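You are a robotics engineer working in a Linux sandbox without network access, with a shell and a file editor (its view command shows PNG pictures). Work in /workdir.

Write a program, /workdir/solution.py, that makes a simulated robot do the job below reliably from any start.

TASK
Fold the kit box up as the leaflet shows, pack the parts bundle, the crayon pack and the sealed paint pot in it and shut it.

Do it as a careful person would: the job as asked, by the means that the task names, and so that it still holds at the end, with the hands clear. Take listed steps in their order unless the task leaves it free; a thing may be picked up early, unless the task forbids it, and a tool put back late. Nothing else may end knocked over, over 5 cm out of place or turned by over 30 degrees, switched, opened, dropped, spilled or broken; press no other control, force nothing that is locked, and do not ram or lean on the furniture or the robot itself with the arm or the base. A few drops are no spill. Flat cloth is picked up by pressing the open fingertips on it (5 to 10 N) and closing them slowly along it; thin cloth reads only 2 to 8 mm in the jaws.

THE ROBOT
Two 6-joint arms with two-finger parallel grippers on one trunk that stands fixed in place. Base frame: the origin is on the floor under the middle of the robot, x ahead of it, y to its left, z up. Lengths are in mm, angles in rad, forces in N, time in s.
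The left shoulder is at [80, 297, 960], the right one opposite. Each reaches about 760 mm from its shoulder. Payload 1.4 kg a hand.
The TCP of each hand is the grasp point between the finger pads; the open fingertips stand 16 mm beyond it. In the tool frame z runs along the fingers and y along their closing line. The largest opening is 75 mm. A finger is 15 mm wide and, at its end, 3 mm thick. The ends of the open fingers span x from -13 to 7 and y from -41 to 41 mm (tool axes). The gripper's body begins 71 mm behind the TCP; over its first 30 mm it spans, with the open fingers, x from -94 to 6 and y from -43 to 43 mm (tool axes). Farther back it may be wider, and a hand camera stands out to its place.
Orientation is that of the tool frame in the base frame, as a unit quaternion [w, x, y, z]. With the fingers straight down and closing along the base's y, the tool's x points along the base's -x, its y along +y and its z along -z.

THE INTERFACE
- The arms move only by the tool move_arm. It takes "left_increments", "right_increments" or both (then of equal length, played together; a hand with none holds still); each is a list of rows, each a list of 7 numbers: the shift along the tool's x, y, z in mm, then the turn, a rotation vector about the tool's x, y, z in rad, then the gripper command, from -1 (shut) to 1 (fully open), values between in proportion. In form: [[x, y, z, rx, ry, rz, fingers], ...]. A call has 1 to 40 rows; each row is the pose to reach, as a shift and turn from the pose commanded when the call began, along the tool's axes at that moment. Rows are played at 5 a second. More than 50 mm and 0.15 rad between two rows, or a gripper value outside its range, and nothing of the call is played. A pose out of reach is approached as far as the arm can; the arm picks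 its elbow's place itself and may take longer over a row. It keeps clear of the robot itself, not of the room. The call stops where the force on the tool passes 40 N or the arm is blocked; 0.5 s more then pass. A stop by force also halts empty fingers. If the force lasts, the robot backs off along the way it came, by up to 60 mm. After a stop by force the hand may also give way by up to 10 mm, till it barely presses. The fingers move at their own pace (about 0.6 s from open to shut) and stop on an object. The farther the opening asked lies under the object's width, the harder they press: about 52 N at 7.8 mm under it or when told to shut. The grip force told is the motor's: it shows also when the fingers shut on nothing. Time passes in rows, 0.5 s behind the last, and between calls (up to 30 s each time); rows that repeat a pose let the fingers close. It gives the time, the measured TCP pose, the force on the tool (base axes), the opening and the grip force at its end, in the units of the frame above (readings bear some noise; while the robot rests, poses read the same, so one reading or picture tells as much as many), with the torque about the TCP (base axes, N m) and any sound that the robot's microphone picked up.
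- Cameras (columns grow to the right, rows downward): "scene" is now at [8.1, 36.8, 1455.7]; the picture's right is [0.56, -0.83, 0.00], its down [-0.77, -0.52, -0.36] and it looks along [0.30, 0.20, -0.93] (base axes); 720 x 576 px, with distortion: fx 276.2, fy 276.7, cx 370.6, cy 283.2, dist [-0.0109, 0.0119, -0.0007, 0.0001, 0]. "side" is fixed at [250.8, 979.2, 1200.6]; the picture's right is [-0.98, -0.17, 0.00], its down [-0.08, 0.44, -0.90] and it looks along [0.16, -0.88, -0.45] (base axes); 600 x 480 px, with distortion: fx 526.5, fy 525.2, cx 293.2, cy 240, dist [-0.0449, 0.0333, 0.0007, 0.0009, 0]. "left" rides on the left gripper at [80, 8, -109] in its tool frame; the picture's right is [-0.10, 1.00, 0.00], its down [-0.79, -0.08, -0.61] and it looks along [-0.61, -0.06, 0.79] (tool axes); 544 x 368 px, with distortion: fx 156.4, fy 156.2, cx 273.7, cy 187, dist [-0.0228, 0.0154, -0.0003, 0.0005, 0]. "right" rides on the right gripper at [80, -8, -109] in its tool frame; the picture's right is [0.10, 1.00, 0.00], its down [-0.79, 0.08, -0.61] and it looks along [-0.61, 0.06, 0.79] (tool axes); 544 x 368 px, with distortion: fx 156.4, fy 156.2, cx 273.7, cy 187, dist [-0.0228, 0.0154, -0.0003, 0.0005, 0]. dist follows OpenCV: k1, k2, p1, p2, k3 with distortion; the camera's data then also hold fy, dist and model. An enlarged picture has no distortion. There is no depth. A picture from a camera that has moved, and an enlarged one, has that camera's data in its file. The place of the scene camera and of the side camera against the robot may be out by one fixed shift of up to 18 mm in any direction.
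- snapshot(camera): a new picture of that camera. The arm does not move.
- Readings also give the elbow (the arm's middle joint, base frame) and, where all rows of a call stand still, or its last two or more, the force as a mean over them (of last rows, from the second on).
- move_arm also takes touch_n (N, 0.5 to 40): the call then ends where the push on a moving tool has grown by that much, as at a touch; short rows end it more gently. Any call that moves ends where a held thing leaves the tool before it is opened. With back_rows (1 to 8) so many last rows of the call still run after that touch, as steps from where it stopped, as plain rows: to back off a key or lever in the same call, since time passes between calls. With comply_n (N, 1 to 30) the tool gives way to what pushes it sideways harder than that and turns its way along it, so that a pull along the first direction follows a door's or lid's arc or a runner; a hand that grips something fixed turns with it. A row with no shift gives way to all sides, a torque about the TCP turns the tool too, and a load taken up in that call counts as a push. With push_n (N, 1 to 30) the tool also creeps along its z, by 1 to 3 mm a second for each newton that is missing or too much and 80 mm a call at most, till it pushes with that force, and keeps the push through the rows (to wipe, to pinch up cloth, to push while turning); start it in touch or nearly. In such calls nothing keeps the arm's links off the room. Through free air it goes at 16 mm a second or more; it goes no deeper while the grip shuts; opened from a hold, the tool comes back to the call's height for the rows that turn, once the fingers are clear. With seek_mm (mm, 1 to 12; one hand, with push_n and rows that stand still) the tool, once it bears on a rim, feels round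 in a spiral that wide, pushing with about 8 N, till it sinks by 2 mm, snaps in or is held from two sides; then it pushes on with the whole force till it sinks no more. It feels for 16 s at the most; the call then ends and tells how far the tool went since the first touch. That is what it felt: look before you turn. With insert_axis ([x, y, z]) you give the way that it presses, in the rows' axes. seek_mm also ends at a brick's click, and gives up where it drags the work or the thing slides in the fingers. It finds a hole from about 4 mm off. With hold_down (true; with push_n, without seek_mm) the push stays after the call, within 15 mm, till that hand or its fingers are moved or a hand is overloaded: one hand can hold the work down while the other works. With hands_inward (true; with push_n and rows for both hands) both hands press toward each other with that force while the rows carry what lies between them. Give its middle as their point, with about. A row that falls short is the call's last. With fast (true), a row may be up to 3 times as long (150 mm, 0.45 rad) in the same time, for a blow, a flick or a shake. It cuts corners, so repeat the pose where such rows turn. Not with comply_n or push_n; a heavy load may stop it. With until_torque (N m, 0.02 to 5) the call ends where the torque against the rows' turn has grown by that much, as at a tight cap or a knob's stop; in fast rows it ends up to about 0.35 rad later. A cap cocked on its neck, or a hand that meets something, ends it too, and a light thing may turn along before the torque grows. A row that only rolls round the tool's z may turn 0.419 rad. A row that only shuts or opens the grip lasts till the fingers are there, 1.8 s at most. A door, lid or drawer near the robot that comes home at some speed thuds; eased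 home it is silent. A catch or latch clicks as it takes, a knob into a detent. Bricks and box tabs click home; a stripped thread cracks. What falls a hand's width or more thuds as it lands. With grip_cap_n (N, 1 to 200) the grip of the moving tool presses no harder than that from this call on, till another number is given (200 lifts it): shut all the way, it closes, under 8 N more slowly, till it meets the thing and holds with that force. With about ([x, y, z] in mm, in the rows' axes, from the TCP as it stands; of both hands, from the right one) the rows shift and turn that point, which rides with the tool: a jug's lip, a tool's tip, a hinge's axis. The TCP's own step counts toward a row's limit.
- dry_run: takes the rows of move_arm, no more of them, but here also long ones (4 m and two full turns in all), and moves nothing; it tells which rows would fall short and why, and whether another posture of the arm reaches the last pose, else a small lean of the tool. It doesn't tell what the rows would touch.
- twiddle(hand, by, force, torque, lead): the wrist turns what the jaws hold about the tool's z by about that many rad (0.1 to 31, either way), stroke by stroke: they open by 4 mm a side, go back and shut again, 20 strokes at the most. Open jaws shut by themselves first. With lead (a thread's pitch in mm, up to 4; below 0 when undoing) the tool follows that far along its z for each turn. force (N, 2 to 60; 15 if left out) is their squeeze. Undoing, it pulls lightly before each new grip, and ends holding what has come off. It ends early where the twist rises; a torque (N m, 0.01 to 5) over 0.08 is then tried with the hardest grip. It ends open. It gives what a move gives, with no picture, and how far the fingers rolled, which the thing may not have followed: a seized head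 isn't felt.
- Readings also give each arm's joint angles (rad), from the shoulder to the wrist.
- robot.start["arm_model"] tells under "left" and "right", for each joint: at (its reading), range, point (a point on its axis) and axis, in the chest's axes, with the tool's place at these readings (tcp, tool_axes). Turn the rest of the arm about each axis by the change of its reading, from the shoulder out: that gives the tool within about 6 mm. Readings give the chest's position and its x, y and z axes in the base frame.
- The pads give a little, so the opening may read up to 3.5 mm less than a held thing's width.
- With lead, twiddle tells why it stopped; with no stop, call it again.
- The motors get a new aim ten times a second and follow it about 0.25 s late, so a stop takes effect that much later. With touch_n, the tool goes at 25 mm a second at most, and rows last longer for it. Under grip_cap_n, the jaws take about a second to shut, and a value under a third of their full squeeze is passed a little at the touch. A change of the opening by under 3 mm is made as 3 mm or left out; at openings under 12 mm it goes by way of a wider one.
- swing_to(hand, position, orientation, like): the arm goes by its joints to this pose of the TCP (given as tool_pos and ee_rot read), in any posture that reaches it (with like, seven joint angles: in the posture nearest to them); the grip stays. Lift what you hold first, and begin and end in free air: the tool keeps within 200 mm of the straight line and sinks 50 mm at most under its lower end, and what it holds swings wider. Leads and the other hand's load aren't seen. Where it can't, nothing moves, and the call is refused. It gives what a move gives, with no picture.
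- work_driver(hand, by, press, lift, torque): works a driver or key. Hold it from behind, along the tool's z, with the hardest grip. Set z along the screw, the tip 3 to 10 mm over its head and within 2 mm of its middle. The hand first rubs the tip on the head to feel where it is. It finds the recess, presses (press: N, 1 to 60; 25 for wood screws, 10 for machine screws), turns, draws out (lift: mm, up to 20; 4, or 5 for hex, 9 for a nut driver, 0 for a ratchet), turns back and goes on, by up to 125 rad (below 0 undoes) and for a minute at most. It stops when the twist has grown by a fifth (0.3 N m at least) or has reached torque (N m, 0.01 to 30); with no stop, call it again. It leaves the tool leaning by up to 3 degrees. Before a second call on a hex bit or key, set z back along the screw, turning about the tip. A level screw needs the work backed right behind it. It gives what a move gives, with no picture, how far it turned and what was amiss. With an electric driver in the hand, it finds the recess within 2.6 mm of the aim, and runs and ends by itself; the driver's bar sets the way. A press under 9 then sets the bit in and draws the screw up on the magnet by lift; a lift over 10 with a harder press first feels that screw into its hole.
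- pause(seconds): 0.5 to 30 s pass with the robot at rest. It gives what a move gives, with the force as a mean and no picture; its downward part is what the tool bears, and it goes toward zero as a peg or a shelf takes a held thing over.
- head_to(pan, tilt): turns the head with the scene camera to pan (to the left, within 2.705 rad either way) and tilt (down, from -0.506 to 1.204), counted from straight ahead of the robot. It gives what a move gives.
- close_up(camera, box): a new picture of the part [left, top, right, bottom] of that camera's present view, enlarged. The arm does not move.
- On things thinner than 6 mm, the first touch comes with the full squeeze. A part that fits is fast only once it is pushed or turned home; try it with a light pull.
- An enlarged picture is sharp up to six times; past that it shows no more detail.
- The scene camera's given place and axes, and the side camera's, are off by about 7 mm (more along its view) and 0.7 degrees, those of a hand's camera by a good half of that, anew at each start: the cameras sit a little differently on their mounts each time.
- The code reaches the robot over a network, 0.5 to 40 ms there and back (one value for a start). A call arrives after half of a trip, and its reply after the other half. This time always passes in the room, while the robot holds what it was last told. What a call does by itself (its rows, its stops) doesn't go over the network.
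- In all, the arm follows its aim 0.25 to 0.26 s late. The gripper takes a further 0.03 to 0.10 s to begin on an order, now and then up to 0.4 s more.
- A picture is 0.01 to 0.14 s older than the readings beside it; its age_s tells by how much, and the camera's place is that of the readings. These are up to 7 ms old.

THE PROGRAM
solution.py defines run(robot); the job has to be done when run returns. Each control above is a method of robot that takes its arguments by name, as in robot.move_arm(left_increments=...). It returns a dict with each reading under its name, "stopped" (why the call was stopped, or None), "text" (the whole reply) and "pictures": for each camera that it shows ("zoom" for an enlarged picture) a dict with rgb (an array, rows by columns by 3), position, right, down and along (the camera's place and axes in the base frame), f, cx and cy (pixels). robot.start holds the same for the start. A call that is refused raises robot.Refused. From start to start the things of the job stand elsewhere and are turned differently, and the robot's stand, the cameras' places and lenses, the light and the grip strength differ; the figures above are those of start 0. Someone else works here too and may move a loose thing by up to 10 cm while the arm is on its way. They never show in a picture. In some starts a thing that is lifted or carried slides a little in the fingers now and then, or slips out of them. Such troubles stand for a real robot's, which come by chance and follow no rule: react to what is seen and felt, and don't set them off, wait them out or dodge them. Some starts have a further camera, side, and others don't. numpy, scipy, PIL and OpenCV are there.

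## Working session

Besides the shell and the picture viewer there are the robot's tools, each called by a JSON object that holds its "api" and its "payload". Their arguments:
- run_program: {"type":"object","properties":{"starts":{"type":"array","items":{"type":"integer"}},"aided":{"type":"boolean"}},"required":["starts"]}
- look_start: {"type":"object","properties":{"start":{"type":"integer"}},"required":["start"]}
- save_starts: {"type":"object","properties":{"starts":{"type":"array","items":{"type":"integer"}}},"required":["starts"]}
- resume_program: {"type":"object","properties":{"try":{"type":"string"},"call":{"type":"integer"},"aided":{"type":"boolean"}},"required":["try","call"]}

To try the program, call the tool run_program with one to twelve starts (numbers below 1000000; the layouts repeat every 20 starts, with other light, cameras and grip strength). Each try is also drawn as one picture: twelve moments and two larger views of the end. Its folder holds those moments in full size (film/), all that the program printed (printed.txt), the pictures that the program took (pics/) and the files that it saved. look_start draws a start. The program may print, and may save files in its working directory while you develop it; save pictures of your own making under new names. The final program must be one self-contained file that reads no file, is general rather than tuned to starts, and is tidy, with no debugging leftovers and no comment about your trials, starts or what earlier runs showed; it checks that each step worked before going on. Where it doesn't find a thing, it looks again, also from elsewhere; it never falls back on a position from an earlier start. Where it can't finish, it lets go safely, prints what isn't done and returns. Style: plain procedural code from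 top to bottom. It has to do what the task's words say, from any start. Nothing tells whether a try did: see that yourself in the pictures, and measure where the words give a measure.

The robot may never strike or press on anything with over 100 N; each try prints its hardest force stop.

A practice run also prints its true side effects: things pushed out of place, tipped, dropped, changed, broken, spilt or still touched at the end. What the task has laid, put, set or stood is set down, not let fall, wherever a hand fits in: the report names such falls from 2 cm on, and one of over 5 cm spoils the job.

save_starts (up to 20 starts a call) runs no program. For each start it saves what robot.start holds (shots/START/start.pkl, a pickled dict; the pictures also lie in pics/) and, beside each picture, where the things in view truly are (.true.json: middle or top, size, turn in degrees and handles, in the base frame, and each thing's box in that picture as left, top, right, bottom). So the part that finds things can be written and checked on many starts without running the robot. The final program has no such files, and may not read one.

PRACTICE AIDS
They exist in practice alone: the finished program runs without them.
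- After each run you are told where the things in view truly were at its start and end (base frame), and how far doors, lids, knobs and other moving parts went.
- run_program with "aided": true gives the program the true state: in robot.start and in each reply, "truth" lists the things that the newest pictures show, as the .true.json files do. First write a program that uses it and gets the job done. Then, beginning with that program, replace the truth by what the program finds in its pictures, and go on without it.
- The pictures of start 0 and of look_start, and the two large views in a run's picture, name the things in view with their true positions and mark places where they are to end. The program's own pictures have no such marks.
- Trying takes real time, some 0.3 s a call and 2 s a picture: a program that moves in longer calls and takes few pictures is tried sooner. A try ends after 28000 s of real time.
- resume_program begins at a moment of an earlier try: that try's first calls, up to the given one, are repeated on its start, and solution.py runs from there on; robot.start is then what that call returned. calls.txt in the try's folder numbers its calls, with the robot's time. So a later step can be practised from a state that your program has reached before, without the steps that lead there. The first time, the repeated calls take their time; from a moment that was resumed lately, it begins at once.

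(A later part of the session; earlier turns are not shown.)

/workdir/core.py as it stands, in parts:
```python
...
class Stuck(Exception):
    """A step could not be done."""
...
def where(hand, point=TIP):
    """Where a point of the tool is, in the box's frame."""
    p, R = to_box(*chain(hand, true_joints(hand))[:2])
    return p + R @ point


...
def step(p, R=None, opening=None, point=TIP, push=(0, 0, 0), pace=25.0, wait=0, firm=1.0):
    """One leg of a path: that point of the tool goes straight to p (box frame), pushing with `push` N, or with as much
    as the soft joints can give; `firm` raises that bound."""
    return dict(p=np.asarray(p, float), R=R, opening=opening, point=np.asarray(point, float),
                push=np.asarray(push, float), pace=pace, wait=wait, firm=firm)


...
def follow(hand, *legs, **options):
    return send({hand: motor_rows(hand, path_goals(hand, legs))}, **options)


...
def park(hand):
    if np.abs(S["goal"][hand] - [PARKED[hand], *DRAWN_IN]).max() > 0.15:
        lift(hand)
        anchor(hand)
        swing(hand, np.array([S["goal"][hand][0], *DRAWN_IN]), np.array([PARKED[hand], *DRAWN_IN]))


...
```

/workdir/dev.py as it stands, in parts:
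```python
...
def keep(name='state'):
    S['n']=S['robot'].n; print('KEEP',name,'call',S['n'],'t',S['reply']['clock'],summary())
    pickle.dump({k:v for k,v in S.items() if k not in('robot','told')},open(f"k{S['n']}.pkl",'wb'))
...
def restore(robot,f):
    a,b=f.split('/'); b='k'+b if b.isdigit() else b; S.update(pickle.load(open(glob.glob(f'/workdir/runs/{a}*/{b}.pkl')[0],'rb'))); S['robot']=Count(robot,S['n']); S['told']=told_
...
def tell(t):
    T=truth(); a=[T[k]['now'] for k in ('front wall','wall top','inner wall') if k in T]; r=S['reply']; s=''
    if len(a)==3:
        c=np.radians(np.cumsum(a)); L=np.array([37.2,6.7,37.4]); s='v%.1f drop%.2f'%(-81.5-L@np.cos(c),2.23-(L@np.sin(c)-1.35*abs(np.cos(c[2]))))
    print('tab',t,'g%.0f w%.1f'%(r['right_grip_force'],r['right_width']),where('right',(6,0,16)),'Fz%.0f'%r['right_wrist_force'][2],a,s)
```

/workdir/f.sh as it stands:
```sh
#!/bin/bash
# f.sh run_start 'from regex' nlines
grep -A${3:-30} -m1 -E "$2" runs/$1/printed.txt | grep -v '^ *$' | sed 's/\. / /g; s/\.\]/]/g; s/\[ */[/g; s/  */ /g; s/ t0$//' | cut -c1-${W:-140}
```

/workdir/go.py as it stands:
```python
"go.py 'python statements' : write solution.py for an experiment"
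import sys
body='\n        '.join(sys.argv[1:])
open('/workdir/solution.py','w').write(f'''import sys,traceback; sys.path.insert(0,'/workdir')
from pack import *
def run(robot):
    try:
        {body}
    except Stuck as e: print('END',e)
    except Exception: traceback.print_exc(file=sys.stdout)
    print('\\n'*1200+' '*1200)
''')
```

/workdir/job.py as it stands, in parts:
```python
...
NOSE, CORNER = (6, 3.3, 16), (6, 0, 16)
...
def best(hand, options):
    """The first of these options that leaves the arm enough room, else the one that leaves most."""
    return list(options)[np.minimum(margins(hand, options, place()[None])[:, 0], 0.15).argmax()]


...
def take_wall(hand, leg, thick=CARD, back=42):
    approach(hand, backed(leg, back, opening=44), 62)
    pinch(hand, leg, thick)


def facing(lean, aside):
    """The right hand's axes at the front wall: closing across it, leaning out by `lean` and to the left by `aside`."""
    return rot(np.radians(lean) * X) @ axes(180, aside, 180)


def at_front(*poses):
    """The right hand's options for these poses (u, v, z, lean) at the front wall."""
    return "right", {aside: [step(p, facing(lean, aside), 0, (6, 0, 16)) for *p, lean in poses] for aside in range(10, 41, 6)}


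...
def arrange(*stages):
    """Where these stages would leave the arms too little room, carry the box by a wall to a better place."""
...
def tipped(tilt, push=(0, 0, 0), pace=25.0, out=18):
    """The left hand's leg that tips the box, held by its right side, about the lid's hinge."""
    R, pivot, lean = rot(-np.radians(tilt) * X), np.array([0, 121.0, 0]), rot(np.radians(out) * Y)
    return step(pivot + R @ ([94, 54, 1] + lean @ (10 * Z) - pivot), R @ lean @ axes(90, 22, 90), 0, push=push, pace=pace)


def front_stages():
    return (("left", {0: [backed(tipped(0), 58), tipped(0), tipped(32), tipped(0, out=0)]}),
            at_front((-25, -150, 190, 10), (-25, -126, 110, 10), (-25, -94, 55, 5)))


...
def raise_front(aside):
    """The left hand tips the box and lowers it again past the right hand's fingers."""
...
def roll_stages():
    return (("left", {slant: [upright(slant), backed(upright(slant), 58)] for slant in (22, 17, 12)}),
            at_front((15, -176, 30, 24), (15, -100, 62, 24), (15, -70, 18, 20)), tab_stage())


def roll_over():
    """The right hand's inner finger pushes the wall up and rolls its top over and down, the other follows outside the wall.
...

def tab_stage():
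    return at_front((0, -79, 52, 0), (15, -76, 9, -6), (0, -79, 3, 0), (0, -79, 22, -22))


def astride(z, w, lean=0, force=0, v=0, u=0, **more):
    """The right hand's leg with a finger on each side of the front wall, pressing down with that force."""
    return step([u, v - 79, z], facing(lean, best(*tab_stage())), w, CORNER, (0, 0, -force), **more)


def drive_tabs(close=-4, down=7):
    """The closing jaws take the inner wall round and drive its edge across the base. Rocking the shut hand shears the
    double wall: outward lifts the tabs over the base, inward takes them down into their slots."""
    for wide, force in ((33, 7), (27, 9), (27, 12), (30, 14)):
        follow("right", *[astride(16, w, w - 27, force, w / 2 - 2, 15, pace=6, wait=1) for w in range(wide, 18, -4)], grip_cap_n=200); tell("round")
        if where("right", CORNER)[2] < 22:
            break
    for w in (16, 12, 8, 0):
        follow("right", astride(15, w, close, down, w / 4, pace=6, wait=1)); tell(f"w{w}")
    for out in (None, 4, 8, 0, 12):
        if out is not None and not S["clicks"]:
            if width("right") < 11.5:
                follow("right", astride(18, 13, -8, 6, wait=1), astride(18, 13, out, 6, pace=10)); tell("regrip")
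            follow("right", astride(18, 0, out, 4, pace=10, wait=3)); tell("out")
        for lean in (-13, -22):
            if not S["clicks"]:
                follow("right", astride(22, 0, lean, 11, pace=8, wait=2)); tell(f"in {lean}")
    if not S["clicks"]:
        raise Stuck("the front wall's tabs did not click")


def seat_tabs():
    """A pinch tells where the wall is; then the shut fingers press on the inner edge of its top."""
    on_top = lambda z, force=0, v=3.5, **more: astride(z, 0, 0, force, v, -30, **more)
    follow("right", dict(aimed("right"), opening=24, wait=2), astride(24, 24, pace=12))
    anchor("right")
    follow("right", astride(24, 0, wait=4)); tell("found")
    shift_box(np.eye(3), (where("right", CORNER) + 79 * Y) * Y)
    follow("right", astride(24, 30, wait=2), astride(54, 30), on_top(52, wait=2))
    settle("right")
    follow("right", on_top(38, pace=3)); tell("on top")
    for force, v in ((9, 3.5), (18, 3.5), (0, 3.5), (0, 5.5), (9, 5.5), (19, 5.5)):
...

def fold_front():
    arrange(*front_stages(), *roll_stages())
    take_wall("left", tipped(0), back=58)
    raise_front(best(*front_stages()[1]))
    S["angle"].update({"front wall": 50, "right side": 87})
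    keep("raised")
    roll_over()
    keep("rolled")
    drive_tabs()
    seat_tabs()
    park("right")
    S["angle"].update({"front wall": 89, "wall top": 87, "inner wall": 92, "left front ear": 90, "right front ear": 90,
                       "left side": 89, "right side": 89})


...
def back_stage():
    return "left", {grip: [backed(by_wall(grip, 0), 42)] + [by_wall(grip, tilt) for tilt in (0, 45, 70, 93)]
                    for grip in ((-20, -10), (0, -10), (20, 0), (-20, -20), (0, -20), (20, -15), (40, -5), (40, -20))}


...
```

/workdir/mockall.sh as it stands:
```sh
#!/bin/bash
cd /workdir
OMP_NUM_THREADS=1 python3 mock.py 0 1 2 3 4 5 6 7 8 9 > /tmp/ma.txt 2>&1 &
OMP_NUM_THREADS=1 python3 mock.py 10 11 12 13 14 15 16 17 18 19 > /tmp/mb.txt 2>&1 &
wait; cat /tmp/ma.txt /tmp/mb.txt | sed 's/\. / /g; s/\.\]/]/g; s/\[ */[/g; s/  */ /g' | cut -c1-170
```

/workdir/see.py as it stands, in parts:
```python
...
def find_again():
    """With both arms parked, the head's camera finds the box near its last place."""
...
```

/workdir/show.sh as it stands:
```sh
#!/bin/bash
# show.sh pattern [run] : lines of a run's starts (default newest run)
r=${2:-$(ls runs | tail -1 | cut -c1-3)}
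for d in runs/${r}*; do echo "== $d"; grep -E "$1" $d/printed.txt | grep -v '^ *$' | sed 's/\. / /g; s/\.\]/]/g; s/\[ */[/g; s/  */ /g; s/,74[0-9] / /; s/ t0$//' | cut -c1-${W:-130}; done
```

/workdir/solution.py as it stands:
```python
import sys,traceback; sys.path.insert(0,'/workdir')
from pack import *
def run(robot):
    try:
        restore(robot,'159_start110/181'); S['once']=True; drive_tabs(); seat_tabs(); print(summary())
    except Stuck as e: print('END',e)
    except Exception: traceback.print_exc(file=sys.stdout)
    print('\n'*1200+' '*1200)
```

{"api": "resume_program", "payload": {"try": "159_start110", "call": 181, "aided": true}}

```text
start 110: the program ran to its end; ended at 390 s after 30 calls; force stops 0; side effects: none; picture: runs/160_start110/film.png
truly, at the start (base frame, mm): kit box middle [404.0, 273.0, 741.0], turned 20.0 degrees; parts bundle middle [659.0, 115.0, 755.0], turned -43.0 degrees; kit box inside top [403.0, 275.0, 743.0], turned 20.0 degrees; crayon pack middle [604.0, 57.0, 755.0], turned -43.0 degrees; sealed paint pot middle [549.0, -1.0, 759.0], turned -43.0 degrees; kit box left side middle [298.0, 235.0, 741.0], turned to 0.0 degrees (shut 90.0, open 0.0); kit box left back ear middle [265.0, 329.0, 741.0], turned to 0.0 degrees (shut 90.0, open 0.0); kit box left front ear middle [332.0, 140.0, 741.0], turned to 0.0 degrees (shut 90.0, open 0.0); kit box back wall middle [370.0, 368.0, 741.0], turned to -0.0 degrees (shut 90.0, open 0.0); kit box front wall middle [437.0, 179.0, 741.0], turned to -0.0 degrees (shut 90.0, open 0.0); kit box wall top middle [445.0, 158.0, 741.0], turned to 0.0 degrees (shut 90.0, open 0.0); kit box inner wall middle [452.0, 138.0, 741.0], turned to 0.0 degrees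 (shut 90.0, open 0.0); kit box right side middle [510.0, 311.0, 741.0], turned to 0.0 degrees (shut 90.0, open 0.0); kit box left lid wing middle [240.0, 425.0, 741.0], turned to 0.0 degrees (shut 90.0, open 0.0); kit box right back ear middle [476.0, 404.0, 741.0], turned to 0.0 degrees (shut 90.0, open 0.0); kit box right front ear middle [543.0, 216.0, 741.0], turned to 0.0 degrees (shut 90.0, open 0.0)
truly, at the end (base frame, mm): kit box middle [393.0, 196.0, 742.0], turned 41.0 degrees; parts bundle middle [659.0, 115.0, 755.0], turned -43.0 degrees; kit box inside top [392.0, 197.0, 743.0], turned 41.0 degrees; crayon pack middle [604.0, 57.0, 755.0], turned -43.0 degrees; sealed paint pot middle [550.0, -1.0, 759.0], turned -43.0 degrees; kit box wall top middle [445.0, 136.0, 779.0], turned to 82.0 degrees (shut 90.0, open 0.0); kit box inner wall middle [442.0, 139.0, 761.0], turned to 96.8 degrees (shut 90.0, open 0.0); kit box front wall middle [447.0, 134.0, 760.0], turned to 89.2 degrees (shut 90.0, open 0.0); kit box left front ear middle [390.0, 90.0, 760.0], turned to 89.4 degrees (shut 90.0, open 0.0); kit box left side middle [322.0, 134.0, 760.0], turned to 89.1 degrees (shut 90.0, open 0.0); kit box right front ear middle [498.0, 183.0, 760.0], turned to 89.5 degrees (shut 90.0, open 0.0); kit box right side middle [464.0, 257.0, 760.0], turned to 90.0 degrees (shut 90.0, open 0.0); kit box back wall middle [327.0, 271.0, 742.0], turned to -0.0 degrees (shut 90.0, open 0.0); kit box left back ear middle [254.0, 207.0, 760.0], turned to -8.6 degrees (shut 90.0, open 0.0); kit box right back ear middle [404.0, 336.0, 760.0], turned to -16.0 degrees (shut 90.0, open 0.0); goods board middle [605.0, 57.0, 743.0], turned -43.0 degrees
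truly, parts that move: kit box left side turns from 90 (shut) to 0 (open) degrees: 0 at the start, 0 to 145.8 on the way, 89.1 at the end; kit box left back ear turns from 90 (shut) to 0 (open) degrees: 0 at the start, -23 to 0.3 on the way, -8.6 at the end; kit box left front ear turns from 90 (shut) to 0 (open) degrees: 0 at the start, -22.6 to 140.6 on the way, 89.4 at the end; kit box back wall turns from 90 (shut) to 0 (open) degrees: -0 at the start, -0.8 to 14.3 on the way, -0 at the end; kit box front wall turns from 90 (shut) to 0 (open) degrees: -0 at the start, -0 to 91.4 on the way, 89.2 at the end; kit box wall top turns from 90 (shut) to 0 (open) degrees: 0 at the start, -0.1 to 98.7 on the way, 82 at the end; kit box inner wall turns from 90 (shut) to 0 (open) degrees: 0 at the start, 0 to 120.4 on the way, 96.8 at the end; kit box right side turns from 90 (shut) to 0 (open) degrees: 0 at the start, 0 to 152.7 on the way, 90 at the end
0, 96.8] v-74.1 drop1.43
LS=89 RS=90 LFE=89 RFE=90 FW=89 WT=82 IW=97 LBE=-9 RBE=-16 box 393,196 41
```

```bash
cd /workdir; W=110 ./show.sh '^tab|SOUND|FAIL|END|  !|Error'
```

```text
== runs/160_start110
 ! stopped in row 17 (right hand): the held thing left the tool; the commanded []
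 ! stopped in row 3 (right hand): the held thing left the tool; the commanded []
 ! stopped in row 6 (right hand): the held thing left the tool; the commanded []
tab round g4 w20.5 [15.9 -66.9 14.9] Fz7 [90.7, 98.7, 53.1] v-57.2 drop-0.08
tab w16 g19 w18.4 [4.7 -70.1 17.1] Fz4 [90.6, 96.8, 56.0] v-57.7 drop-0.06
tab w12 g31 w16.9 [4.9 -70.4 16.9] Fz4 [90.7, 90.8, 64.8] v-59.3 drop-0.00
tab w8 g41 w14.0 [5.2 -68.8 17.7] Fz3 [90.8, 79.8, 82.0] v-63.2 drop0.03
tab w0 g41 w14.0 [5.8 -70.8 18.3] Fz3 [90.8, 79.3, 82.7] v-63.3 drop0.01
tab in -13 g45 w14.8 [2.3 -68.9 16.8] Fz11 [90.9, 78.4, 84.2] v-63.7 drop0.03
tab in -22 g54 w11.5 [4 -72 19.3] Fz12 [90.7, 70.0, 110.2] v-75.3 drop0.23
tab out g38 w7.9 [5.5 -77.4 22.5] Fz1 [90.7, 58.7, 120.4] v-75.1 drop-0.97
tab in -13 g48 w10.1 [1.3 -75.2 19.1] Fz11 [90.7, 71.9, 108.3] v-75.2 drop0.45
 SOUND ['heard: click, click']
tab in -22 g53 w11.9 [2 -73.6 19 ] Fz11 [90.7, 83.8, 96.9] v-75.3 drop1.81
tab found g55 w8.6 [-1.4 -77.7 23 ] Fz1 [89.4, 82.3, 98.3] v-75.3 drop1.46
tab on top g42 w0.0 [-29.4 -75.2 40.5] Fz2 [89.2, 81.6, 97.2] v-74.1 drop1.39
tab press 9 g42 w0.0 [-33.9 -76.5 34.6] Fz8 [89.3, 81.7, 97.0] v-74.0 drop1.41
tab press 18 g42 w0.0 [-35.6 -76.5 33.1] Fz12 [89.3, 81.8, 97.0] v-74.1 drop1.42
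tab press 0 g41 w0.0 [-29.8 -75.6 44.4] Fz-3 [89.2, 81.8, 97.0] v-74.1 drop1.41
tab press 0 g42 w0.0 [-30.7 -73.3 44.1] Fz-2 [89.2, 81.8, 97.0] v-74.1 drop1.41
tab press 9 g42 w0.0 [-62.9 -77.2 -0.5] Fz5 [89.2, 82.0, 96.8] v-74.1 drop1.43
tab off g42 w0.0 [-28.2 -74.2 65.2] Fz-2 [89.2, 82.0, 96.8] v-74.1 drop1.43
```

```bash
cd /workdir; cat > /tmp/e1.txt <<'E'
restore(robot,'159_start110/181'); S['once']=True; drive_tabs()
for z,out in ((20,6),(20,10),(26,6)): follow("right", astride(z, 18, -12, 3, wait=2), astride(z, 18, out, 0, pace=10)); tell("regrip"); follow("right", astride(z, 0, out, 0, wait=4)); tell("shut"); follow("right", astride(22, 0, -13, 11, pace=8, wait=2)); tell("in13"); follow("right", astride(22, 0, -22, 11, pace=8, wait=2)); tell("in22")
follow("right", astride(22, 22, -12, 0, wait=2), astride(60, 22, 0)); tell("off")
E
mapfile -t L < /tmp/e1.txt; python3 go.py "${L[@]}"
```

```text
(no output)
```

{"api": "resume_program", "payload": {"try": "159_start110", "call": 181, "aided": true}}

```text
start 110: the program ran to its end; ended at 399 s after 29 calls; force stops 0; side effects: none; picture: runs/161_start110/film.png
truly, at the start (base frame, mm): kit box middle [404.0, 273.0, 741.0], turned 20.0 degrees; parts bundle middle [659.0, 115.0, 755.0], turned -43.0 degrees; kit box inside top [403.0, 275.0, 743.0], turned 20.0 degrees; crayon pack middle [604.0, 57.0, 755.0], turned -43.0 degrees; sealed paint pot middle [549.0, -1.0, 759.0], turned -43.0 degrees; kit box left side middle [298.0, 235.0, 741.0], turned to 0.0 degrees (shut 90.0, open 0.0); kit box left back ear middle [265.0, 329.0, 741.0], turned to 0.0 degrees (shut 90.0, open 0.0); kit box left front ear middle [332.0, 140.0, 741.0], turned to 0.0 degrees (shut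 90.0, open 0.0); kit box back wall middle [370.0, 368.0, 741.0], turned to -0.0 degrees (shut 90.0, open 0.0); kit box front wall middle [437.0, 179.0, 741.0], turned to -0.0 degrees (shut 90.0, open 0.0); kit box wall top middle [445.0, 158.0, 741.0], turned to 0.0 degrees (shut 90.0, open 0.0); kit box inner wall middle [452.0, 138.0, 741.0], turned to 0.0 degrees (shut 90.0, open 0.0); kit box right side middle [510.0, 311.0, 741.0], turned to 0.0 degrees (shut 90.0, open 0.0); kit box left lid wing middle [240.0, 425.0, 741.0], turned to 0.0 degrees (shut 90.0, open 0.0); kit box right back ear middle [476.0, 404.0, 741.0], turned to 0.0 degrees (shut 90.0, open 0.0); kit box right front ear middle [543.0, 216.0, 741.0], turned to 0.0 degrees (shut 90.0, open 0.0)
truly, at the end (base frame, mm): kit box middle [378.0, 206.0, 742.0], turned 40.0 degrees; parts bundle middle [659.0, 115.0, 755.0], turned -43.0 degrees; kit box inside top [377.0, 207.0, 743.0], turned 40.0 degrees; crayon pack middle [604.0, 57.0, 755.0], turned -43.0 degrees; sealed paint pot middle [550.0, -1.0, 759.0], turned -43.0 degrees; kit box wall top middle [428.0, 145.0, 778.0], turned to 91.6 degrees (shut 90.0, open 0.0); kit box front wall middle [430.0, 143.0, 760.0], turned to 89.2 degrees (shut 90.0, open 0.0); kit box inner wall middle [425.0, 148.0, 760.0], turned to 87.3 degrees (shut 90.0, open 0.0); kit box right side middle [450.0, 266.0, 760.0], turned to 89.9 degrees (shut 90.0, open 0.0); kit box left side middle [305.0, 146.0, 760.0], turned to 89.6 degrees (shut 90.0, open 0.0); kit box back wall middle [314.0, 283.0, 742.0], turned to -0.0 degrees (shut 90.0, open 0.0); goods board middle [605.0, 57.0, 743.0], turned -43.0 degrees; kit box right back ear middle [392.0,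 345.0, 760.0], turned to -16.0 degrees (shut 90.0, open 0.0); kit box left back ear middle [240.0, 220.0, 760.0], turned to -8.6 degrees (shut 90.0, open 0.0); kit box lid middle [253.0, 356.0, 741.0], turned to 0.0 degrees (shut 90.0, open 0.0); kit box lid flap middle [196.0, 426.0, 742.0], turned to 1.0 degrees (shut 90.0, open 0.0)
truly, parts that move: kit box left side turns from 90 (shut) to 0 (open) degrees: 0 at the start, 0 to 90.9 on the way, 89.6 at the end; kit box left back ear turns from 90 (shut) to 0 (open) degrees: 0 at the start, -8.6 to 0 on the way, -8.6 at the end; kit box left front ear turns from 90 (shut) to 0 (open) degrees: 0 at the start, 0 to 93.8 on the way, 89.4 at the end; kit box back wall turns from 90 (shut) to 0 (open) degrees: -0 at the start, -2.2 to 0.9 on the way, -0 at the end; kit box front wall turns from 90 (shut) to 0 (open) degrees: -0 at the start, -0 to 91 on the way, 89.2 at the end; kit box wall top turns from 90 (shut) to 0 (open) degrees: 0 at the start, 0 to 98.7 on the way, 91.6 at the end; kit box inner wall turns from 90 (shut) to 0 (open) degrees: 0 at the start, 0 to 119.8 on the way, 87.3 at the end; kit box right side turns from 90 (shut) to 0 (open) degrees: 0 at the start, 0 to 90.9 on the way, 89.9 at the end
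87.1] v-75.4 drop2.98
tab off g0 w21.6 [ -1.1 -78.7  62.9] Fz-1 [89.2, 91.6, 87.3] v-74.1 drop2.55
```

```bash
cd /workdir; W=110 ./show.sh '^tab|SOUND|FAIL|END|  !|Error' | tail -n +9
```

```text
tab w0 g50 w13.3 [6.1 -71.1 17.5] Fz2 [90.8, 76.3, 87.8] v-64.7 drop-0.00
tab in -13 g53 w13.7 [2.8 -68.1 17.6] Fz11 [90.9, 75.3, 89.6] v-65.2 drop0.02
tab in -22 g54 w11.9 [3.8 -70.7 17.8] Fz12 [90.7, 74.9, 105.5] v-75.3 drop0.79
tab out g34 w8.3 [3.3 -77.7 20.3] Fz1 [90.7, 59.4, 119.8] v-75.2 drop-0.90
tab in -13 g45 w10.4 [-0.6 -74.9 17.4] Fz11 [90.7, 72.9, 107.4] v-75.3 drop0.56
 SOUND ['heard: click, click']
tab in -22 g54 w12.2 [-0.8 -74.8 17.2] Fz11 [90.7, 82.8, 97.9] v-75.3 drop1.70
tab regrip g0 w19.1 [1 -80.1 21.7] Fz-3 [89.2, 81.7, 97.1] v-74.1 drop1.40
tab shut g54 w8.6 [1.2 -79 22.9] Fz1 [89.3, 87.1, 93.6] v-75.3 drop2.01
tab in13 g55 w10.1 [-2.2 -73.7 17.1] Fz11 [90.7, 92.9, 88.0] v-75.4 drop2.88
tab in22 g54 w12.2 [-1.3 -74.5 17.4] Fz13 [90.7, 93.6, 87.2] v-75.3 drop2.96
tab regrip g0 w19.1 [0.7 -79.8 22.9] Fz-2 [89.2, 90.3, 88.6] v-74.1 drop2.40
tab shut g54 w8.6 [1.1 -79.3 23.2] Fz0 [89.3, 95.2, 85.5] v-75.3 drop2.96
tab in13 g53 w10.1 [-2.8 -74.5 18.5] Fz12 [90.7, 93.8, 87.0] v-75.3 drop2.98
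tab in22 g54 w11.9 [-2.5 -74.8 19 ] Fz13 [90.7, 93.8, 87.1] v-75.4 drop2.98
tab regrip g0 w18.0 [0.5 -78.9 29.7] Fz-2 [89.2, 90.6, 88.3] v-74.1 drop2.43
tab shut g54 w8.6 [0.3 -79.2 29.1] Fz0 [89.3, 93.7, 87.0] v-75.3 drop2.78
tab in13 g53 w9.4 [-0.9 -75.7 24.2] Fz14 [90.7, 93.8, 87.0] v-75.3 drop2.98
tab in22 g54 w10.4 [-0.7 -75.7 24.6] Fz14 [90.7, 93.8, 87.1] v-75.4 drop2.98
tab off g0 w21.6 [-1.1 -78.7 62.9] Fz-1 [89.2, 91.6, 87.3] v-74.1 drop2.55
```

```bash
cd /workdir; python3 - <<'E'
s=open('job.py').read()
a=s.index('def tab_stage'); b=s.index('def fold_front')
s=s[:a]+'''def tab_stage():
    return at_front((15, -79, 52, 0), (15, -76, 9, -6), (15, -79, 3, 0), (15, -79, 22, -22))


def astride(z, w, lean=0, force=0, v=0, **more):
    """The right hand's leg with a finger on each side of the front wall, pressing down with that force."""
    return step([15, v - 79, z], facing(lean, best(*tab_stage())), w, CORNER, (0, 0, -force), **more)


def rock(out=None, opening=0):
    """Shut on the double wall while leaning out, the hand leans in, which shears the inner wall down."""
    try:
        if opening:
            follow("right", astride(19, opening, -10, 5, wait=2), astride(19, opening, out, 3, pace=10)); tell("regrip")
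        if out is not None:
            follow("right", astride(19, 0, out, 3, pace=10, wait=3)); tell("out")
        follow("right", astride(22, 0, -13, 11, pace=8, wait=2), astride(22, 0, -22, 11, pace=8, wait=2)); tell("in")
    except Stuck:
        S["firmness"] *= 0.9


def drive_tabs():
    """The closing jaws take the inner wall round and drive its edge across the base; rocking takes the tabs into their slots."""
    for wide, force in ((33, 7), (27, 9), (27, 12), (30, 14)):
        follow("right", *[astride(16, w, w - 27, force, w / 2 - 2, pace=6, wait=1) for w in range(wide, 18, -4)], grip_cap_n=200); tell("round")
        if where("right", CORNER)[2] < 22:
            break
    for w in (16, 12, 8, 0):
        follow("right", astride(15, w, -8, 6, w / 4, pace=6, wait=1)); tell(f"w{w}")
    for way in ((), (4,), (4, 13), (10,), (8, 13), (0, 13), (12, 13)):
        if not S["clicks"]:
            rock(*way)
    if not S["clicks"]:
        raise Stuck("the front wall's tabs did not click")
    rock(6, 18)
    rock(6, 18)
    follow("right", astride(22, 22, -12, wait=2), astride(22, 22), astride(62, 22)); tell("off")


'''+s[b:]
s=s.replace('''    arrange(*front_stages(), *roll_stages())
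    take_wall("left", tipped(0), back=58)
    raise_front(best(*front_stages()[1]))
    S["angle"].update({"front wall": 50, "right side": 87})
    keep("raised")
    roll_over()
    keep("rolled")
    drive_tabs()
    seat_tabs()
    park("right")
    S["angle"].update({"front wall": 89, "wall top": 87, "inner wall": 92, "left front ear": 90, "right front ear": 90,
                       "left side": 89, "right side": 89})
''','''    if not S["clicks"]:
        arrange(*front_stages(), *roll_stages())
        take_wall("left", tipped(0), back=58)
        raise_front(best(*front_stages()[1]))
        S["angle"].update({"front wall": 50, "right side": 87})
        keep("raised")
        roll_over()
        keep("rolled")
        drive_tabs()
    S["angle"].update({"front wall": 89, "wall top": 90, "inner wall": 89, "left front ear": 90, "right front ear": 90,
                       "left side": 89, "right side": 89})
    find_again()
''')
open('job.py','w').write(s)
E
./f.sh 159_start111 'KEEP backears' 22; grep -A14 "KEEP backears" runs/159_start112/printed.txt | cut -c1-140|sed 's/  */ /g'; python3 go.py "restore(robot,'159_start113/184'); S['once']=True; drive_tabs(); print(summary())"
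```

```text
KEEP backears call 240 t 455.7 LS=90 RS=88 LFE=90 RFE=89 FW=89 WT=85 IW=94 LBE=94 RBE=96 box 416,186 50
 place [413 191 52] 0.19 -> [400 190 52] [26 71 26 80]
 look244 l [65] [-2 2] -0.1 err [0 7] 
pinch l [92.8 23.4 7.1] lean [0 -16] F [-0 -0 1] w2.2 box 414,184,742 50
 ! stopped in row 19 (left hand): the force on the tool passed its limit at 40 []
FAIL raise_back () stopped in row 19 (left hand): the force on the tool passed its limit at 40 N (the reading
KEEP fail call 247 t 470.2 LS=90 RS=89 LFE=90 RFE=89 FW=89 WT=85 IW=94 LBE=93 RBE=95 BW=83 LID=8 box 355,245 53
 again [11.8 -0.4 2.5] 28 3.308340711040337
 place [418 200 55] 0.18 -> [400 190 52] [26 70 26 80]
 look259 l [13] [-5 6] -0.9 err [1 11] 
pinch l [91.3 24.2 8 ] lean [1 -16] F [3 -4 0] w2.2 BW=17 RW=-0 box 421,191,743 53 t1
 ! stopped in row 19 (left hand): the force on the tool passed its limit at 40 []
FAIL raise_back () stopped in row 19 (left hand): the force on the tool passed its limit at 40 N (the reading
KEEP fail call 262 t 498.9 LS=90 RS=89 LFE=90 RFE=89 FW=89 WT=85 IW=94 LBE=93 RBE=95 BW=85 LID=6 box 354,244 54
 again [3.4 6.2 2.3] 16 1.0311191847382233
 place [418 200 55] 0.18 -> [400 190 52] [26 70 26 80]
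 look274 l [2] [-4 -16] -0.2 err [-0 -17] 
pinch l [93.3 21.2 13.1] lean [0 -15] F [-2 2 2] w2.2 BW=21 box 416,198,748 54 t4
 ! stopped in row 19 (left hand): the force on the tool passed its limit at 40 []
FAIL raise_back () stopped in row 19 (left hand): the force on the tool passed its limit at 40 N (the reading
KEEP fail call 277 t 527.8 LS=90 RS=90 LFE=90 RFE=89 FW=89 WT=85 IW=94 LBE=93 RBE=95 BW=83 LID=7 box 355,245 53
 again [4.9 2.3 2.2] 19 -0.1913402254576182
 place [418 200 55] 0.18 -> [400 190 52] [26 70 26 80]
KEEP backears call 310 t 593.1 LS=89 RS=89 LFE=89 RFE=89 FW=89 WT=88 IW=91 LBE=96 RBE=95 box 388,188 38
 place [389. 185. 37.] 0.20 -> [380. 200. 40.] [ 25. 101. 98. 96.]
 look314 l [53] [1. 1.] -0.0 err [-0. -2.] 
pinch l [93.1 20.2 12.1] lean [ 0. -15.] F [ 1. -3. 2.] w2.2 box 385,187,741 37 t0
tipped l [94.4 99.2 64.6] lean [-0. 76.] F [-9. -5. 26.] w2.2 BW=90 RW=3 box 337,258,828 38 t90
back l [92.9 48.1 54. ] lean [ 0. 31.] F [-6. 4. 1.] w2.2 BW=46 box 369,211,800 38 t45
 place [389. 187. 37.] -0.33 -> [410. 210. 24.] [ 18. 86. 18. 109.]
carried l [92.9 47.4 54.3] lean [ 0. 31.] F [-4. -0. 1.] w2.2 box 396,238,799 25 t45
down l [92.7 19.3 13. ] lean [ 0. 28.] F [ 1. -0. 3.] w2.9 BW=40 box 405,219,748 25 t4
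off l [94.3 41.5 55.6] lean [-0. 28.] F [ 1. -2. -2.] w40.0 box 404,219,741 25 t0
 look326 l [151, 65] [2. 5.] -0.1 err [ 3. -5.] BW=40/40 LID=-1/-0
KEEP up call 326 t 628.1 LS=89 RS=90 LFE=89 RFE=89 FW=89 WT=88 IW=91 LBE=96 RBE=94 BW=40 box 404,219 25
 place [409. 216. 24.] 0.19 -> [380. 260. 20.] [ 23. 36. 53. 120.]
stop r [ -3. -85.8 21.3] lean [-28. -22.] F [-6. -3. 1.] w0.0 
behind l [ 1.3 284.8 133.9] lean [-0. -8.] F [0. 0. 2.] w74.9 
```

{"api": "resume_program", "payload": {"try": "159_start113", "call": 184, "aided": true}}

```text
start 113: the program ran to its end; ended at 383 s after 18 calls; force stops 1, the hardest at 40 N; side effects: none; picture: runs/162_start113/film.png
truly, at the start (base frame, mm): kit box middle [333.0, 202.0, 741.0], turned 69.0 degrees; parts bundle middle [655.0, -74.0, 755.0], turned -141.0 degrees; kit box inside top [332.0, 203.0, 743.0], turned 69.0 degrees; crayon pack middle [605.0, -11.0, 755.0], turned -141.0 degrees; sealed paint pot middle [555.0, 51.0, 759.0], turned -141.0 degrees; kit box left front ear middle [388.0, 61.0, 741.0], turned to 0.0 degrees (shut 90.0, open 0.0); kit box left side middle [293.0, 97.0, 741.0], turned to 0.0 degrees (shut 90.0, open 0.0); kit box back wall middle [239.0, 237.0, 741.0], turned to -0.0 degrees (shut 90.0, open 0.0); kit box left back ear middle [201.0, 132.0, 741.0], turned to 0.0 degrees (shut 90.0, open 0.0); kit box front wall middle [427.0, 167.0, 741.0], turned to -0.0 degrees (shut 90.0, open 0.0); kit box wall top middle [447.0, 159.0, 741.0], turned to 0.0 degrees (shut 90.0, open 0.0); kit box right side middle [373.0, 307.0, 741.0], turned to 0.0 degrees (shut 90.0, open 0.0); kit box right back ear middle [280.0, 342.0, 741.0], turned to 0.0 degrees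 (shut 90.0, open 0.0); kit box inner wall middle [468.0, 151.0, 741.0], turned to 0.0 degrees (shut 90.0, open 0.0); kit box lid middle [151.0, 271.0, 741.0], turned to 0.0 degrees (shut 90.0, open 0.0); kit box left lid wing middle [112.0, 175.0, 741.0], turned to 0.0 degrees (shut 90.0, open 0.0)
truly, at the end (base frame, mm): kit box middle [409.0, 241.0, 741.0], turned 37.0 degrees; parts bundle middle [663.0, -78.0, 755.0], turned -142.0 degrees; kit box inside top [408.0, 242.0, 743.0], turned 37.0 degrees; crayon pack middle [614.0, -15.0, 755.0], turned -142.0 degrees; sealed paint pot middle [564.0, 48.0, 759.0], turned -142.0 degrees; kit box inner wall middle [454.0, 182.0, 761.0], turned to 96.0 degrees (shut 90.0, open 0.0); kit box front wall middle [459.0, 176.0, 760.0], turned to 89.2 degrees (shut 90.0, open 0.0); kit box wall top middle [457.0, 178.0, 779.0], turned to 82.8 degrees (shut 90.0, open 0.0); kit box left front ear middle [400.0, 136.0, 760.0], turned to 89.5 degrees (shut 90.0, open 0.0); kit box right front ear middle [513.0, 221.0, 759.0], turned to 89.5 degrees (shut 90.0, open 0.0); kit box left side middle [335.0, 185.0, 760.0], turned to 90.6 degrees (shut 90.0, open 0.0); kit box right side middle [484.0, 298.0, 760.0], turned to 91.2 degrees (shut 90.0, open 0.0); kit box back wall middle [349.0, 321.0, 741.0], turned to -0.0 degrees (shut 90.0, open 0.0); kit box left back ear middle [273.0, 263.0, 760.0], turned to -5.2 degrees (shut 90.0, open 0.0); kit box right back ear middle [429.0, 380.0, 760.0], turned to -14.5 degrees (shut 90.0, open 0.0); goods board middle [614.0, -15.0, 743.0], turned -142.0 degrees
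truly, parts that move: kit box left front ear turns from 90 (shut) to 0 (open) degrees: 0 at the start, -17.5 to 151.5 on the way, 89.5 at the end; kit box left side turns from 90 (shut) to 0 (open) degrees: 0 at the start, 0 to 143.8 on the way, 90.6 at the end; kit box back wall turns from 90 (shut) to 0 (open) degrees: -0 at the start, -1.8 to 14.4 on the way, -0 at the end; kit box left back ear turns from 90 (shut) to 0 (open) degrees: 0 at the start, -17.8 to 0.5 on the way, -5.2 at the end; kit box front wall turns from 90 (shut) to 0 (open) degrees: -0 at the start, -0 to 91.3 on the way, 89.2 at the end; kit box wall top turns from 90 (shut) to 0 (open) degrees: 0 at the start, 0 to 98.9 on the way, 82.8 at the end; kit box right side turns from 90 (shut) to 0 (open) degrees: 0 at the start, 0 to 151 on the way, 91.2 at the end; kit box right back ear turns from 90 (shut) to 0 (open) degrees: 0 at the start, -39.4 to 0.1 on the way, -14.5 at the end
s limit at 40 N (the readings are from after the stop); the commanded pose is now the measured one
```

```bash
cd /workdir; W=110 ./show.sh '^tab|SOUND|FAIL|END|  !|Error'
```

```text
== runs/162_start113
 ! stopped in row 24 (right hand): the held thing left the tool; the commanded []
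tab round g5 w20.7 [20.2 -69.3 20 ] Fz7 [90.8, 98.9, 48.4] v-54.6 drop-1.37
tab w16 g17 w18.2 [20.8 -69.7 20.9] Fz8 [90.8, 98.2, 53.9] v-57.3 drop-0.01
tab w12 g29 w16.2 [21.5 -70.4 21.1] Fz7 [90.8, 87.3, 69.9] v-60.3 drop-0.01
tab w8 g47 w13.7 [23.4 -69.4 22.9] Fz6 [90.9, 77.8, 85.2] v-64.0 drop0.03
tab w0 g46 w13.4 [23.6 -70 23.6] Fz3 [90.9, 76.8, 86.8] v-64.4 drop0.01
tab in g55 w11.2 [22.3 -70.1 23.6] Fz12 [90.7, 70.9, 109.3] v-75.3 drop0.33
tab out g43 w7.8 [22.1 -75.9 27.3] Fz-0 [90.8, 57.2, 121.4] v-74.9 drop-1.10
 SOUND ['heard: click, click']
tab in g55 w11.2 [20.1 -70.8 24.2] Fz12 [90.7, 81.0, 99.7] v-75.3 drop1.49
tab regrip g0 w18.5 [3.6 -80.7 4.5] Fz-3 [89.3, 81.4, 97.3] v-74.0 drop1.37
tab out g55 w8.7 [3.6 -81.3 4 ] Fz0 [89.4, 83.1, 97.6] v-75.3 drop1.56
tab in g55 w10.1 [11 -68.5 18.5] Fz14 [90.8, 83.0, 97.8] v-75.4 drop1.73
tab regrip g0 w18.2 [1.7 -81.5 3.4] Fz0 [89.3, 82.4, 96.4] v-74.1 drop1.49
tab out g55 w8.7 [1 -81.6 3.9] Fz0 [89.4, 83.6, 97.1] v-75.3 drop1.62
tab in g55 w10.1 [11 -66.8 19.7] Fz14 [90.8, 83.7, 97.1] v-75.4 drop1.81
 ! stopped in row 2 (right hand): the force on the tool passed its limit at 40 []
END stopped in row 2 (right hand): the force on the tool passed its limit at 40 N (the readings are from after
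```

```bash
cd /workdir; python3 - <<'E'
s=open('job.py').read()
s=s.replace('''            follow("right", astride(19, opening, -10, 5, wait=2), astride(19, opening, out, 3, pace=10)); tell("regrip")
        if out is not None:
            follow("right", astride(19, 0, out, 3, pace=10, wait=3)); tell("out")
''','''            follow("right", astride(20, 0, -18, pace=10), astride(20, opening, -12, wait=2), astride(20, opening, out, pace=10)); tell("regrip")
        if out is not None:
            follow("right", astride(20, 0, out, 0 if opening else 3, pace=10, wait=3)); tell("out")
''')
s=s.replace('''    follow("right", astride(22, 22, -12, wait=2), astride(22, 22), astride(62, 22)); tell("off")''','''    follow("right", astride(20, 0, -18, pace=10), astride(20, 22, -12, wait=2), astride(22, 22), astride(62, 22)); tell("off")''')
s=s.replace("((-20, -10), (0, -10), (20, 0), (-20, -20), (0, -20), (20, -15), (40, -5), (40, -20))","((0, -20), (-20, -10), (20, -27), (-10, -15), (-20, -20), (0, -30), (35, -33))")
open('job.py','w').write(s)
E
./mockall.sh | grep -E "==|STUCK|ok |Error|!|FAIL" | tr '\n' ' ' | cut -c1-900; echo; python3 go.py "restore(robot,'159_start113/184'); S['once']=True; drive_tabs(); print(summary())"; head -30 /tmp/ma.txt | cut -c1-120
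```

```text
== 0 [360 256 23]  drag crayo 64 crayo r 34 parts l 34 paint r 55 ok 552 s == 1 [347 184 37]  paint r 16 crayo r 22 parts r 31 ok 513 s == 2 [422 123 72]  paint r 16 drag crayo 95 crayo r 28 drag parts 164 parts r 31 ok 568 s == 3 [323 158 63]  parts r 28 crayo r 22 paint r 19 ok 513 s == 4 [431 137 54]  drag parts 54 parts r 31 drag crayo 124 crayo r 28 drag paint 64 paint r 49 ok 586 s == 5 [300 151 25]  parts r 34 crayo r 37 paint r 31 ok 532 s == 6 [407 192 53]  parts r 31 crayo l 28 paint r 46 ok 507 s == 7 [380 55 29]  paint r 16 crayo r 34 drag parts 95 parts r 25 ok 522 s == 8 [393 165 44]  crayo r 28 parts r 31 paint r 28 ok 507 s == 9 [341 171 47]  paint r 22 crayo r 28 drag parts 45 parts r 28 ok 520 s == 10 [404 273 20]  paint r 25 crayo l 28 parts l 37 ok 531 s == 11 [336 211 39]  paint r 16 drag crayo 45 crayo r 28 drag parts 125 parts r 28 ok 563 s == 12 [363 231 13]  part

== 0 [360. 256.  23.]
   [360. 256.  23.] -0.29 -> [390. 230.  48.] [  4.  83.   9. 135.] for fold_side
   [390. 230.  48.] 0.06 -> [370. 200.  20.] [26. 94. 28. 71.] for fold_ear
   [370. 200.  20.] 0.01 -> [380. 170.  24.] [18. 94. 29. 59.] for fold_ear
   [380. 170.  24.] -0.06 -> [400. 230.  20.] [ 22.  78.  50. 113.] for raise_back
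   [400. 230.  20.] -0.69 -> [440. 180.  52.] [ 18.  40.  24. 119.] for fold_wing
   [440. 180.  52.] -0.10 -> [400. 110.  24.] [27. 40. 31. 31.] for pack
     drag crayo 64     crayo r 34     parts l 34     paint r 55   ok 552 s
== 1 [347. 184.  37.]
   [347. 184.  37.] -0.43 -> [390. 210.  48.] [  4.  93.   7. 172.] for fold_side
   [390. 210.  48.] 0.02 -> [400. 240.  36.] [ 18.  94.  32. 132.] for fold_ear
   [400. 240.  36.] -0.20 -> [400. 150.  20.] [ 19.  94.  20. 107.] for raise_back
   [400. 150.  20.] -0.40 -> [440. 180.  52.] [ 18.  40.  22. 159.] for fold_wing
   [440. 180.  52.] -0.10 -> [400. 130.  24.] [28. 40. 32. 96.] for pack
     paint r 16     crayo r 22     parts r 31   ok 513 s
== 2 [422. 123.  72.]
   [422. 123.  72.] -0.91 -> [400. 160.  52.] [  8.  94. 100. 184.] for fold_side
   [400. 160.  52.] 0.08 -> [390. 190.  40.] [ 26.  95. 120. 188.] for fold_ear
   [390. 190.  40.] 0.09 -> [390. 210.  32.] [ 18. 104. 116. 187.] for fold_ear
   [390. 210.  32.] -0.20 -> [400. 250.  20.] [ 23.  72.  93. 160.] for raise_back
   [400. 250.  20.] -0.76 -> [450. 160.  52.] [ 27.  35.  91. 152.] for fold_wing
   [450. 160.  52.] -0.03 -> [430. 130.  36.] [ 25.  46. 128. 178.] for pack
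     paint r 16     drag crayo 95     crayo r 28     drag parts 164     parts r 31   ok 568 s
== 3 [323. 158.  63.]
   [323. 158.  63.] -0.48 -> [390. 210.  48.] [  4.  77.   7. 177.] for fold_side
   [390. 210.  48.] 0.02 -> [400. 240.  36.] [ 18.  96. 103. 190.] for fold_ear
   [400. 240.  36.] -0.20 -> [400. 260.  20.] [ 23.  69.  47. 152.] for raise_back
   [400. 260.  20.] -0.79 -> [450. 180.  52.] [ 20.  27.  18. 146.] for fold_wing
   [450. 180.  52.] -0.17 -> [410. 130.  28.] [ 27.  33.  25. 112.] for pack
     parts r 28     crayo r 22     paint r 19   ok 513 s
```

{"api": "resume_program", "payload": {"try": "159_start113", "call": 184, "aided": true}}

```text
start 113: the program ran to its end; ended at 387 s after 21 calls; force stops 0; side effects: none; picture: runs/163_start113/film.png
truly, at the start (base frame, mm): kit box middle [333.0, 202.0, 741.0], turned 69.0 degrees; parts bundle middle [655.0, -74.0, 755.0], turned -141.0 degrees; kit box inside top [332.0, 203.0, 743.0], turned 69.0 degrees; crayon pack middle [605.0, -11.0, 755.0], turned -141.0 degrees; sealed paint pot middle [555.0, 51.0, 759.0], turned -141.0 degrees; kit box left front ear middle [388.0, 61.0, 741.0], turned to 0.0 degrees (shut 90.0, open 0.0); kit box left side middle [293.0, 97.0, 741.0], turned to 0.0 degrees (shut 90.0, open 0.0); kit box back wall middle [239.0, 237.0, 741.0], turned to -0.0 degrees (shut 90.0, open 0.0); kit box left back ear middle [201.0, 132.0, 741.0], turned to 0.0 degrees (shut 90.0, open 0.0); kit box front wall middle [427.0, 167.0, 741.0], turned to -0.0 degrees (shut 90.0, open 0.0); kit box wall top middle [447.0, 159.0, 741.0], turned to 0.0 degrees (shut 90.0, open 0.0); kit box right side middle [373.0, 307.0, 741.0], turned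 to 0.0 degrees (shut 90.0, open 0.0); kit box right back ear middle [280.0, 342.0, 741.0], turned to 0.0 degrees (shut 90.0, open 0.0); kit box inner wall middle [468.0, 151.0, 741.0], turned to 0.0 degrees (shut 90.0, open 0.0); kit box lid middle [151.0, 271.0, 741.0], turned to 0.0 degrees (shut 90.0, open 0.0); kit box left lid wing middle [112.0, 175.0, 741.0], turned to 0.0 degrees (shut 90.0, open 0.0)
truly, at the end (base frame, mm): kit box middle [412.0, 240.0, 741.0], turned 35.0 degrees; parts bundle middle [663.0, -78.0, 755.0], turned -142.0 degrees; kit box inside top [411.0, 241.0, 743.0], turned 35.0 degrees; crayon pack middle [614.0, -15.0, 755.0], turned -142.0 degrees; sealed paint pot middle [564.0, 48.0, 759.0], turned -142.0 degrees; kit box wall top middle [457.0, 175.0, 779.0], turned to 88.0 degrees (shut 90.0, open 0.0); kit box front wall middle [458.0, 172.0, 760.0], turned to 89.2 degrees (shut 90.0, open 0.0); kit box inner wall middle [454.0, 178.0, 761.0], turned to 90.9 degrees (shut 90.0, open 0.0); kit box left front ear middle [398.0, 135.0, 760.0], turned to 89.5 degrees (shut 90.0, open 0.0); kit box right front ear middle [515.0, 215.0, 759.0], turned to 89.5 degrees (shut 90.0, open 0.0); kit box left side middle [335.0, 186.0, 760.0], turned to 90.8 degrees (shut 90.0, open 0.0); kit box right side middle [489.0, 293.0, 760.0], turned to 91.2 degrees (shut 90.0, open 0.0); kit box back wall middle [355.0, 322.0, 742.0], turned to 0.0 degrees (shut 90.0, open 0.0); kit box left back ear middle [277.0, 267.0, 760.0], turned to -5.2 degrees (shut 90.0, open 0.0); kit box right back ear middle [438.0, 377.0, 760.0], turned to -14.5 degrees (shut 90.0, open 0.0); goods board middle [614.0, -15.0, 743.0], turned -142.0 degrees
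truly, parts that move: kit box left front ear turns from 90 (shut) to 0 (open) degrees: 0 at the start, 0 to 96.6 on the way, 89.5 at the end; kit box left side turns from 90 (shut) to 0 (open) degrees: 0 at the start, 0 to 92 on the way, 90.8 at the end; kit box back wall turns from 90 (shut) to 0 (open) degrees: -0 at the start, -2.2 to 1.1 on the way, 0 at the end; kit box left back ear turns from 90 (shut) to 0 (open) degrees: 0 at the start, -5.2 to 0 on the way, -5.2 at the end; kit box front wall turns from 90 (shut) to 0 (open) degrees: -0 at the start, -0 to 91.1 on the way, 89.2 at the end; kit box wall top turns from 90 (shut) to 0 (open) degrees: 0 at the start, 0 to 98.9 on the way, 88 at the end; kit box right side turns from 90 (shut) to 0 (open) degrees: 0 at the start, 0 to 92.1 on the way, 91.2 at the end; kit box right back ear turns from 90 (shut) to 0 (open) degrees: 0 at the start, -14.5 to 0 on the way, -14.5 at the end
0, 90.9] v-74.1 drop2.13
LS=91 RS=91 LFE=90 RFE=90 FW=89 WT=88 IW=91 LBE=-5 RBE=-14 box 412,240 35
```

```bash
cd /workdir; W=110 ./show.sh '^tab|SOUND|FAIL|END|  !|Error'| tail -n +7
```

```text
tab w12 g42 w17.1 [24.3 -70.2 22.3] Fz6 [90.7, 97.0, 55.7] v-57.7 drop-0.02
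tab w8 g41 w17.1 [24.2 -70.7 22.2] Fz6 [90.8, 96.4, 56.4] v-57.7 drop-0.03
tab w0 g40 w16.8 [24.2 -71.3 22.5] Fz5 [90.8, 96.0, 57.0] v-57.8 drop-0.02
tab in g49 w18.5 [22.9 -69.5 23 ] Fz12 [90.9, 95.1, 58.2] v-58.0 drop-0.01
tab out g53 w7.8 [23.5 -77.2 28.4] Fz1 [90.7, 59.6, 119.7] v-75.2 drop-0.89
 SOUND ['heard: click, click']
tab in g55 w10.9 [21.3 -72.8 24.4] Fz12 [90.7, 84.0, 96.7] v-75.3 drop1.84
tab regrip g0 w17.9 [16.7 -79.4 24 ] Fz-3 [89.3, 80.7, 98.1] v-74.1 drop1.29
tab out g55 w8.7 [15.7 -79 23.6] Fz-0 [89.4, 85.3, 95.4] v-75.3 drop1.82
tab in g55 w12.3 [15.7 -74.9 19.3] Fz12 [90.7, 93.7, 87.1] v-75.3 drop2.97
tab regrip g0 w17.6 [15.8 -78.6 23.5] Fz-3 [89.2, 87.1, 91.8] v-74.1 drop2.03
tab out g55 w8.7 [16.3 -79 24.3] Fz-1 [89.3, 92.8, 88.0] v-75.3 drop2.68
tab in g55 w12.3 [16.1 -72.7 19.5] Fz13 [90.7, 93.8, 87.1] v-75.4 drop2.98
tab off g0 w22.1 [14.2 -80.9 63.3] Fz-2 [89.2, 88.0, 90.9] v-74.1 drop2.13
```

```bash
cd /workdir; grep -cE " ok " /tmp/ma.txt /tmp/mb.txt; grep -E "STUCK|Error|!|FAIL" /tmp/ma.txt /tmp/mb.txt | head; python3 go.py "import pack as P; P.run(robot)"
```

```text
/tmp/ma.txt:10
/tmp/mb.txt:10
```

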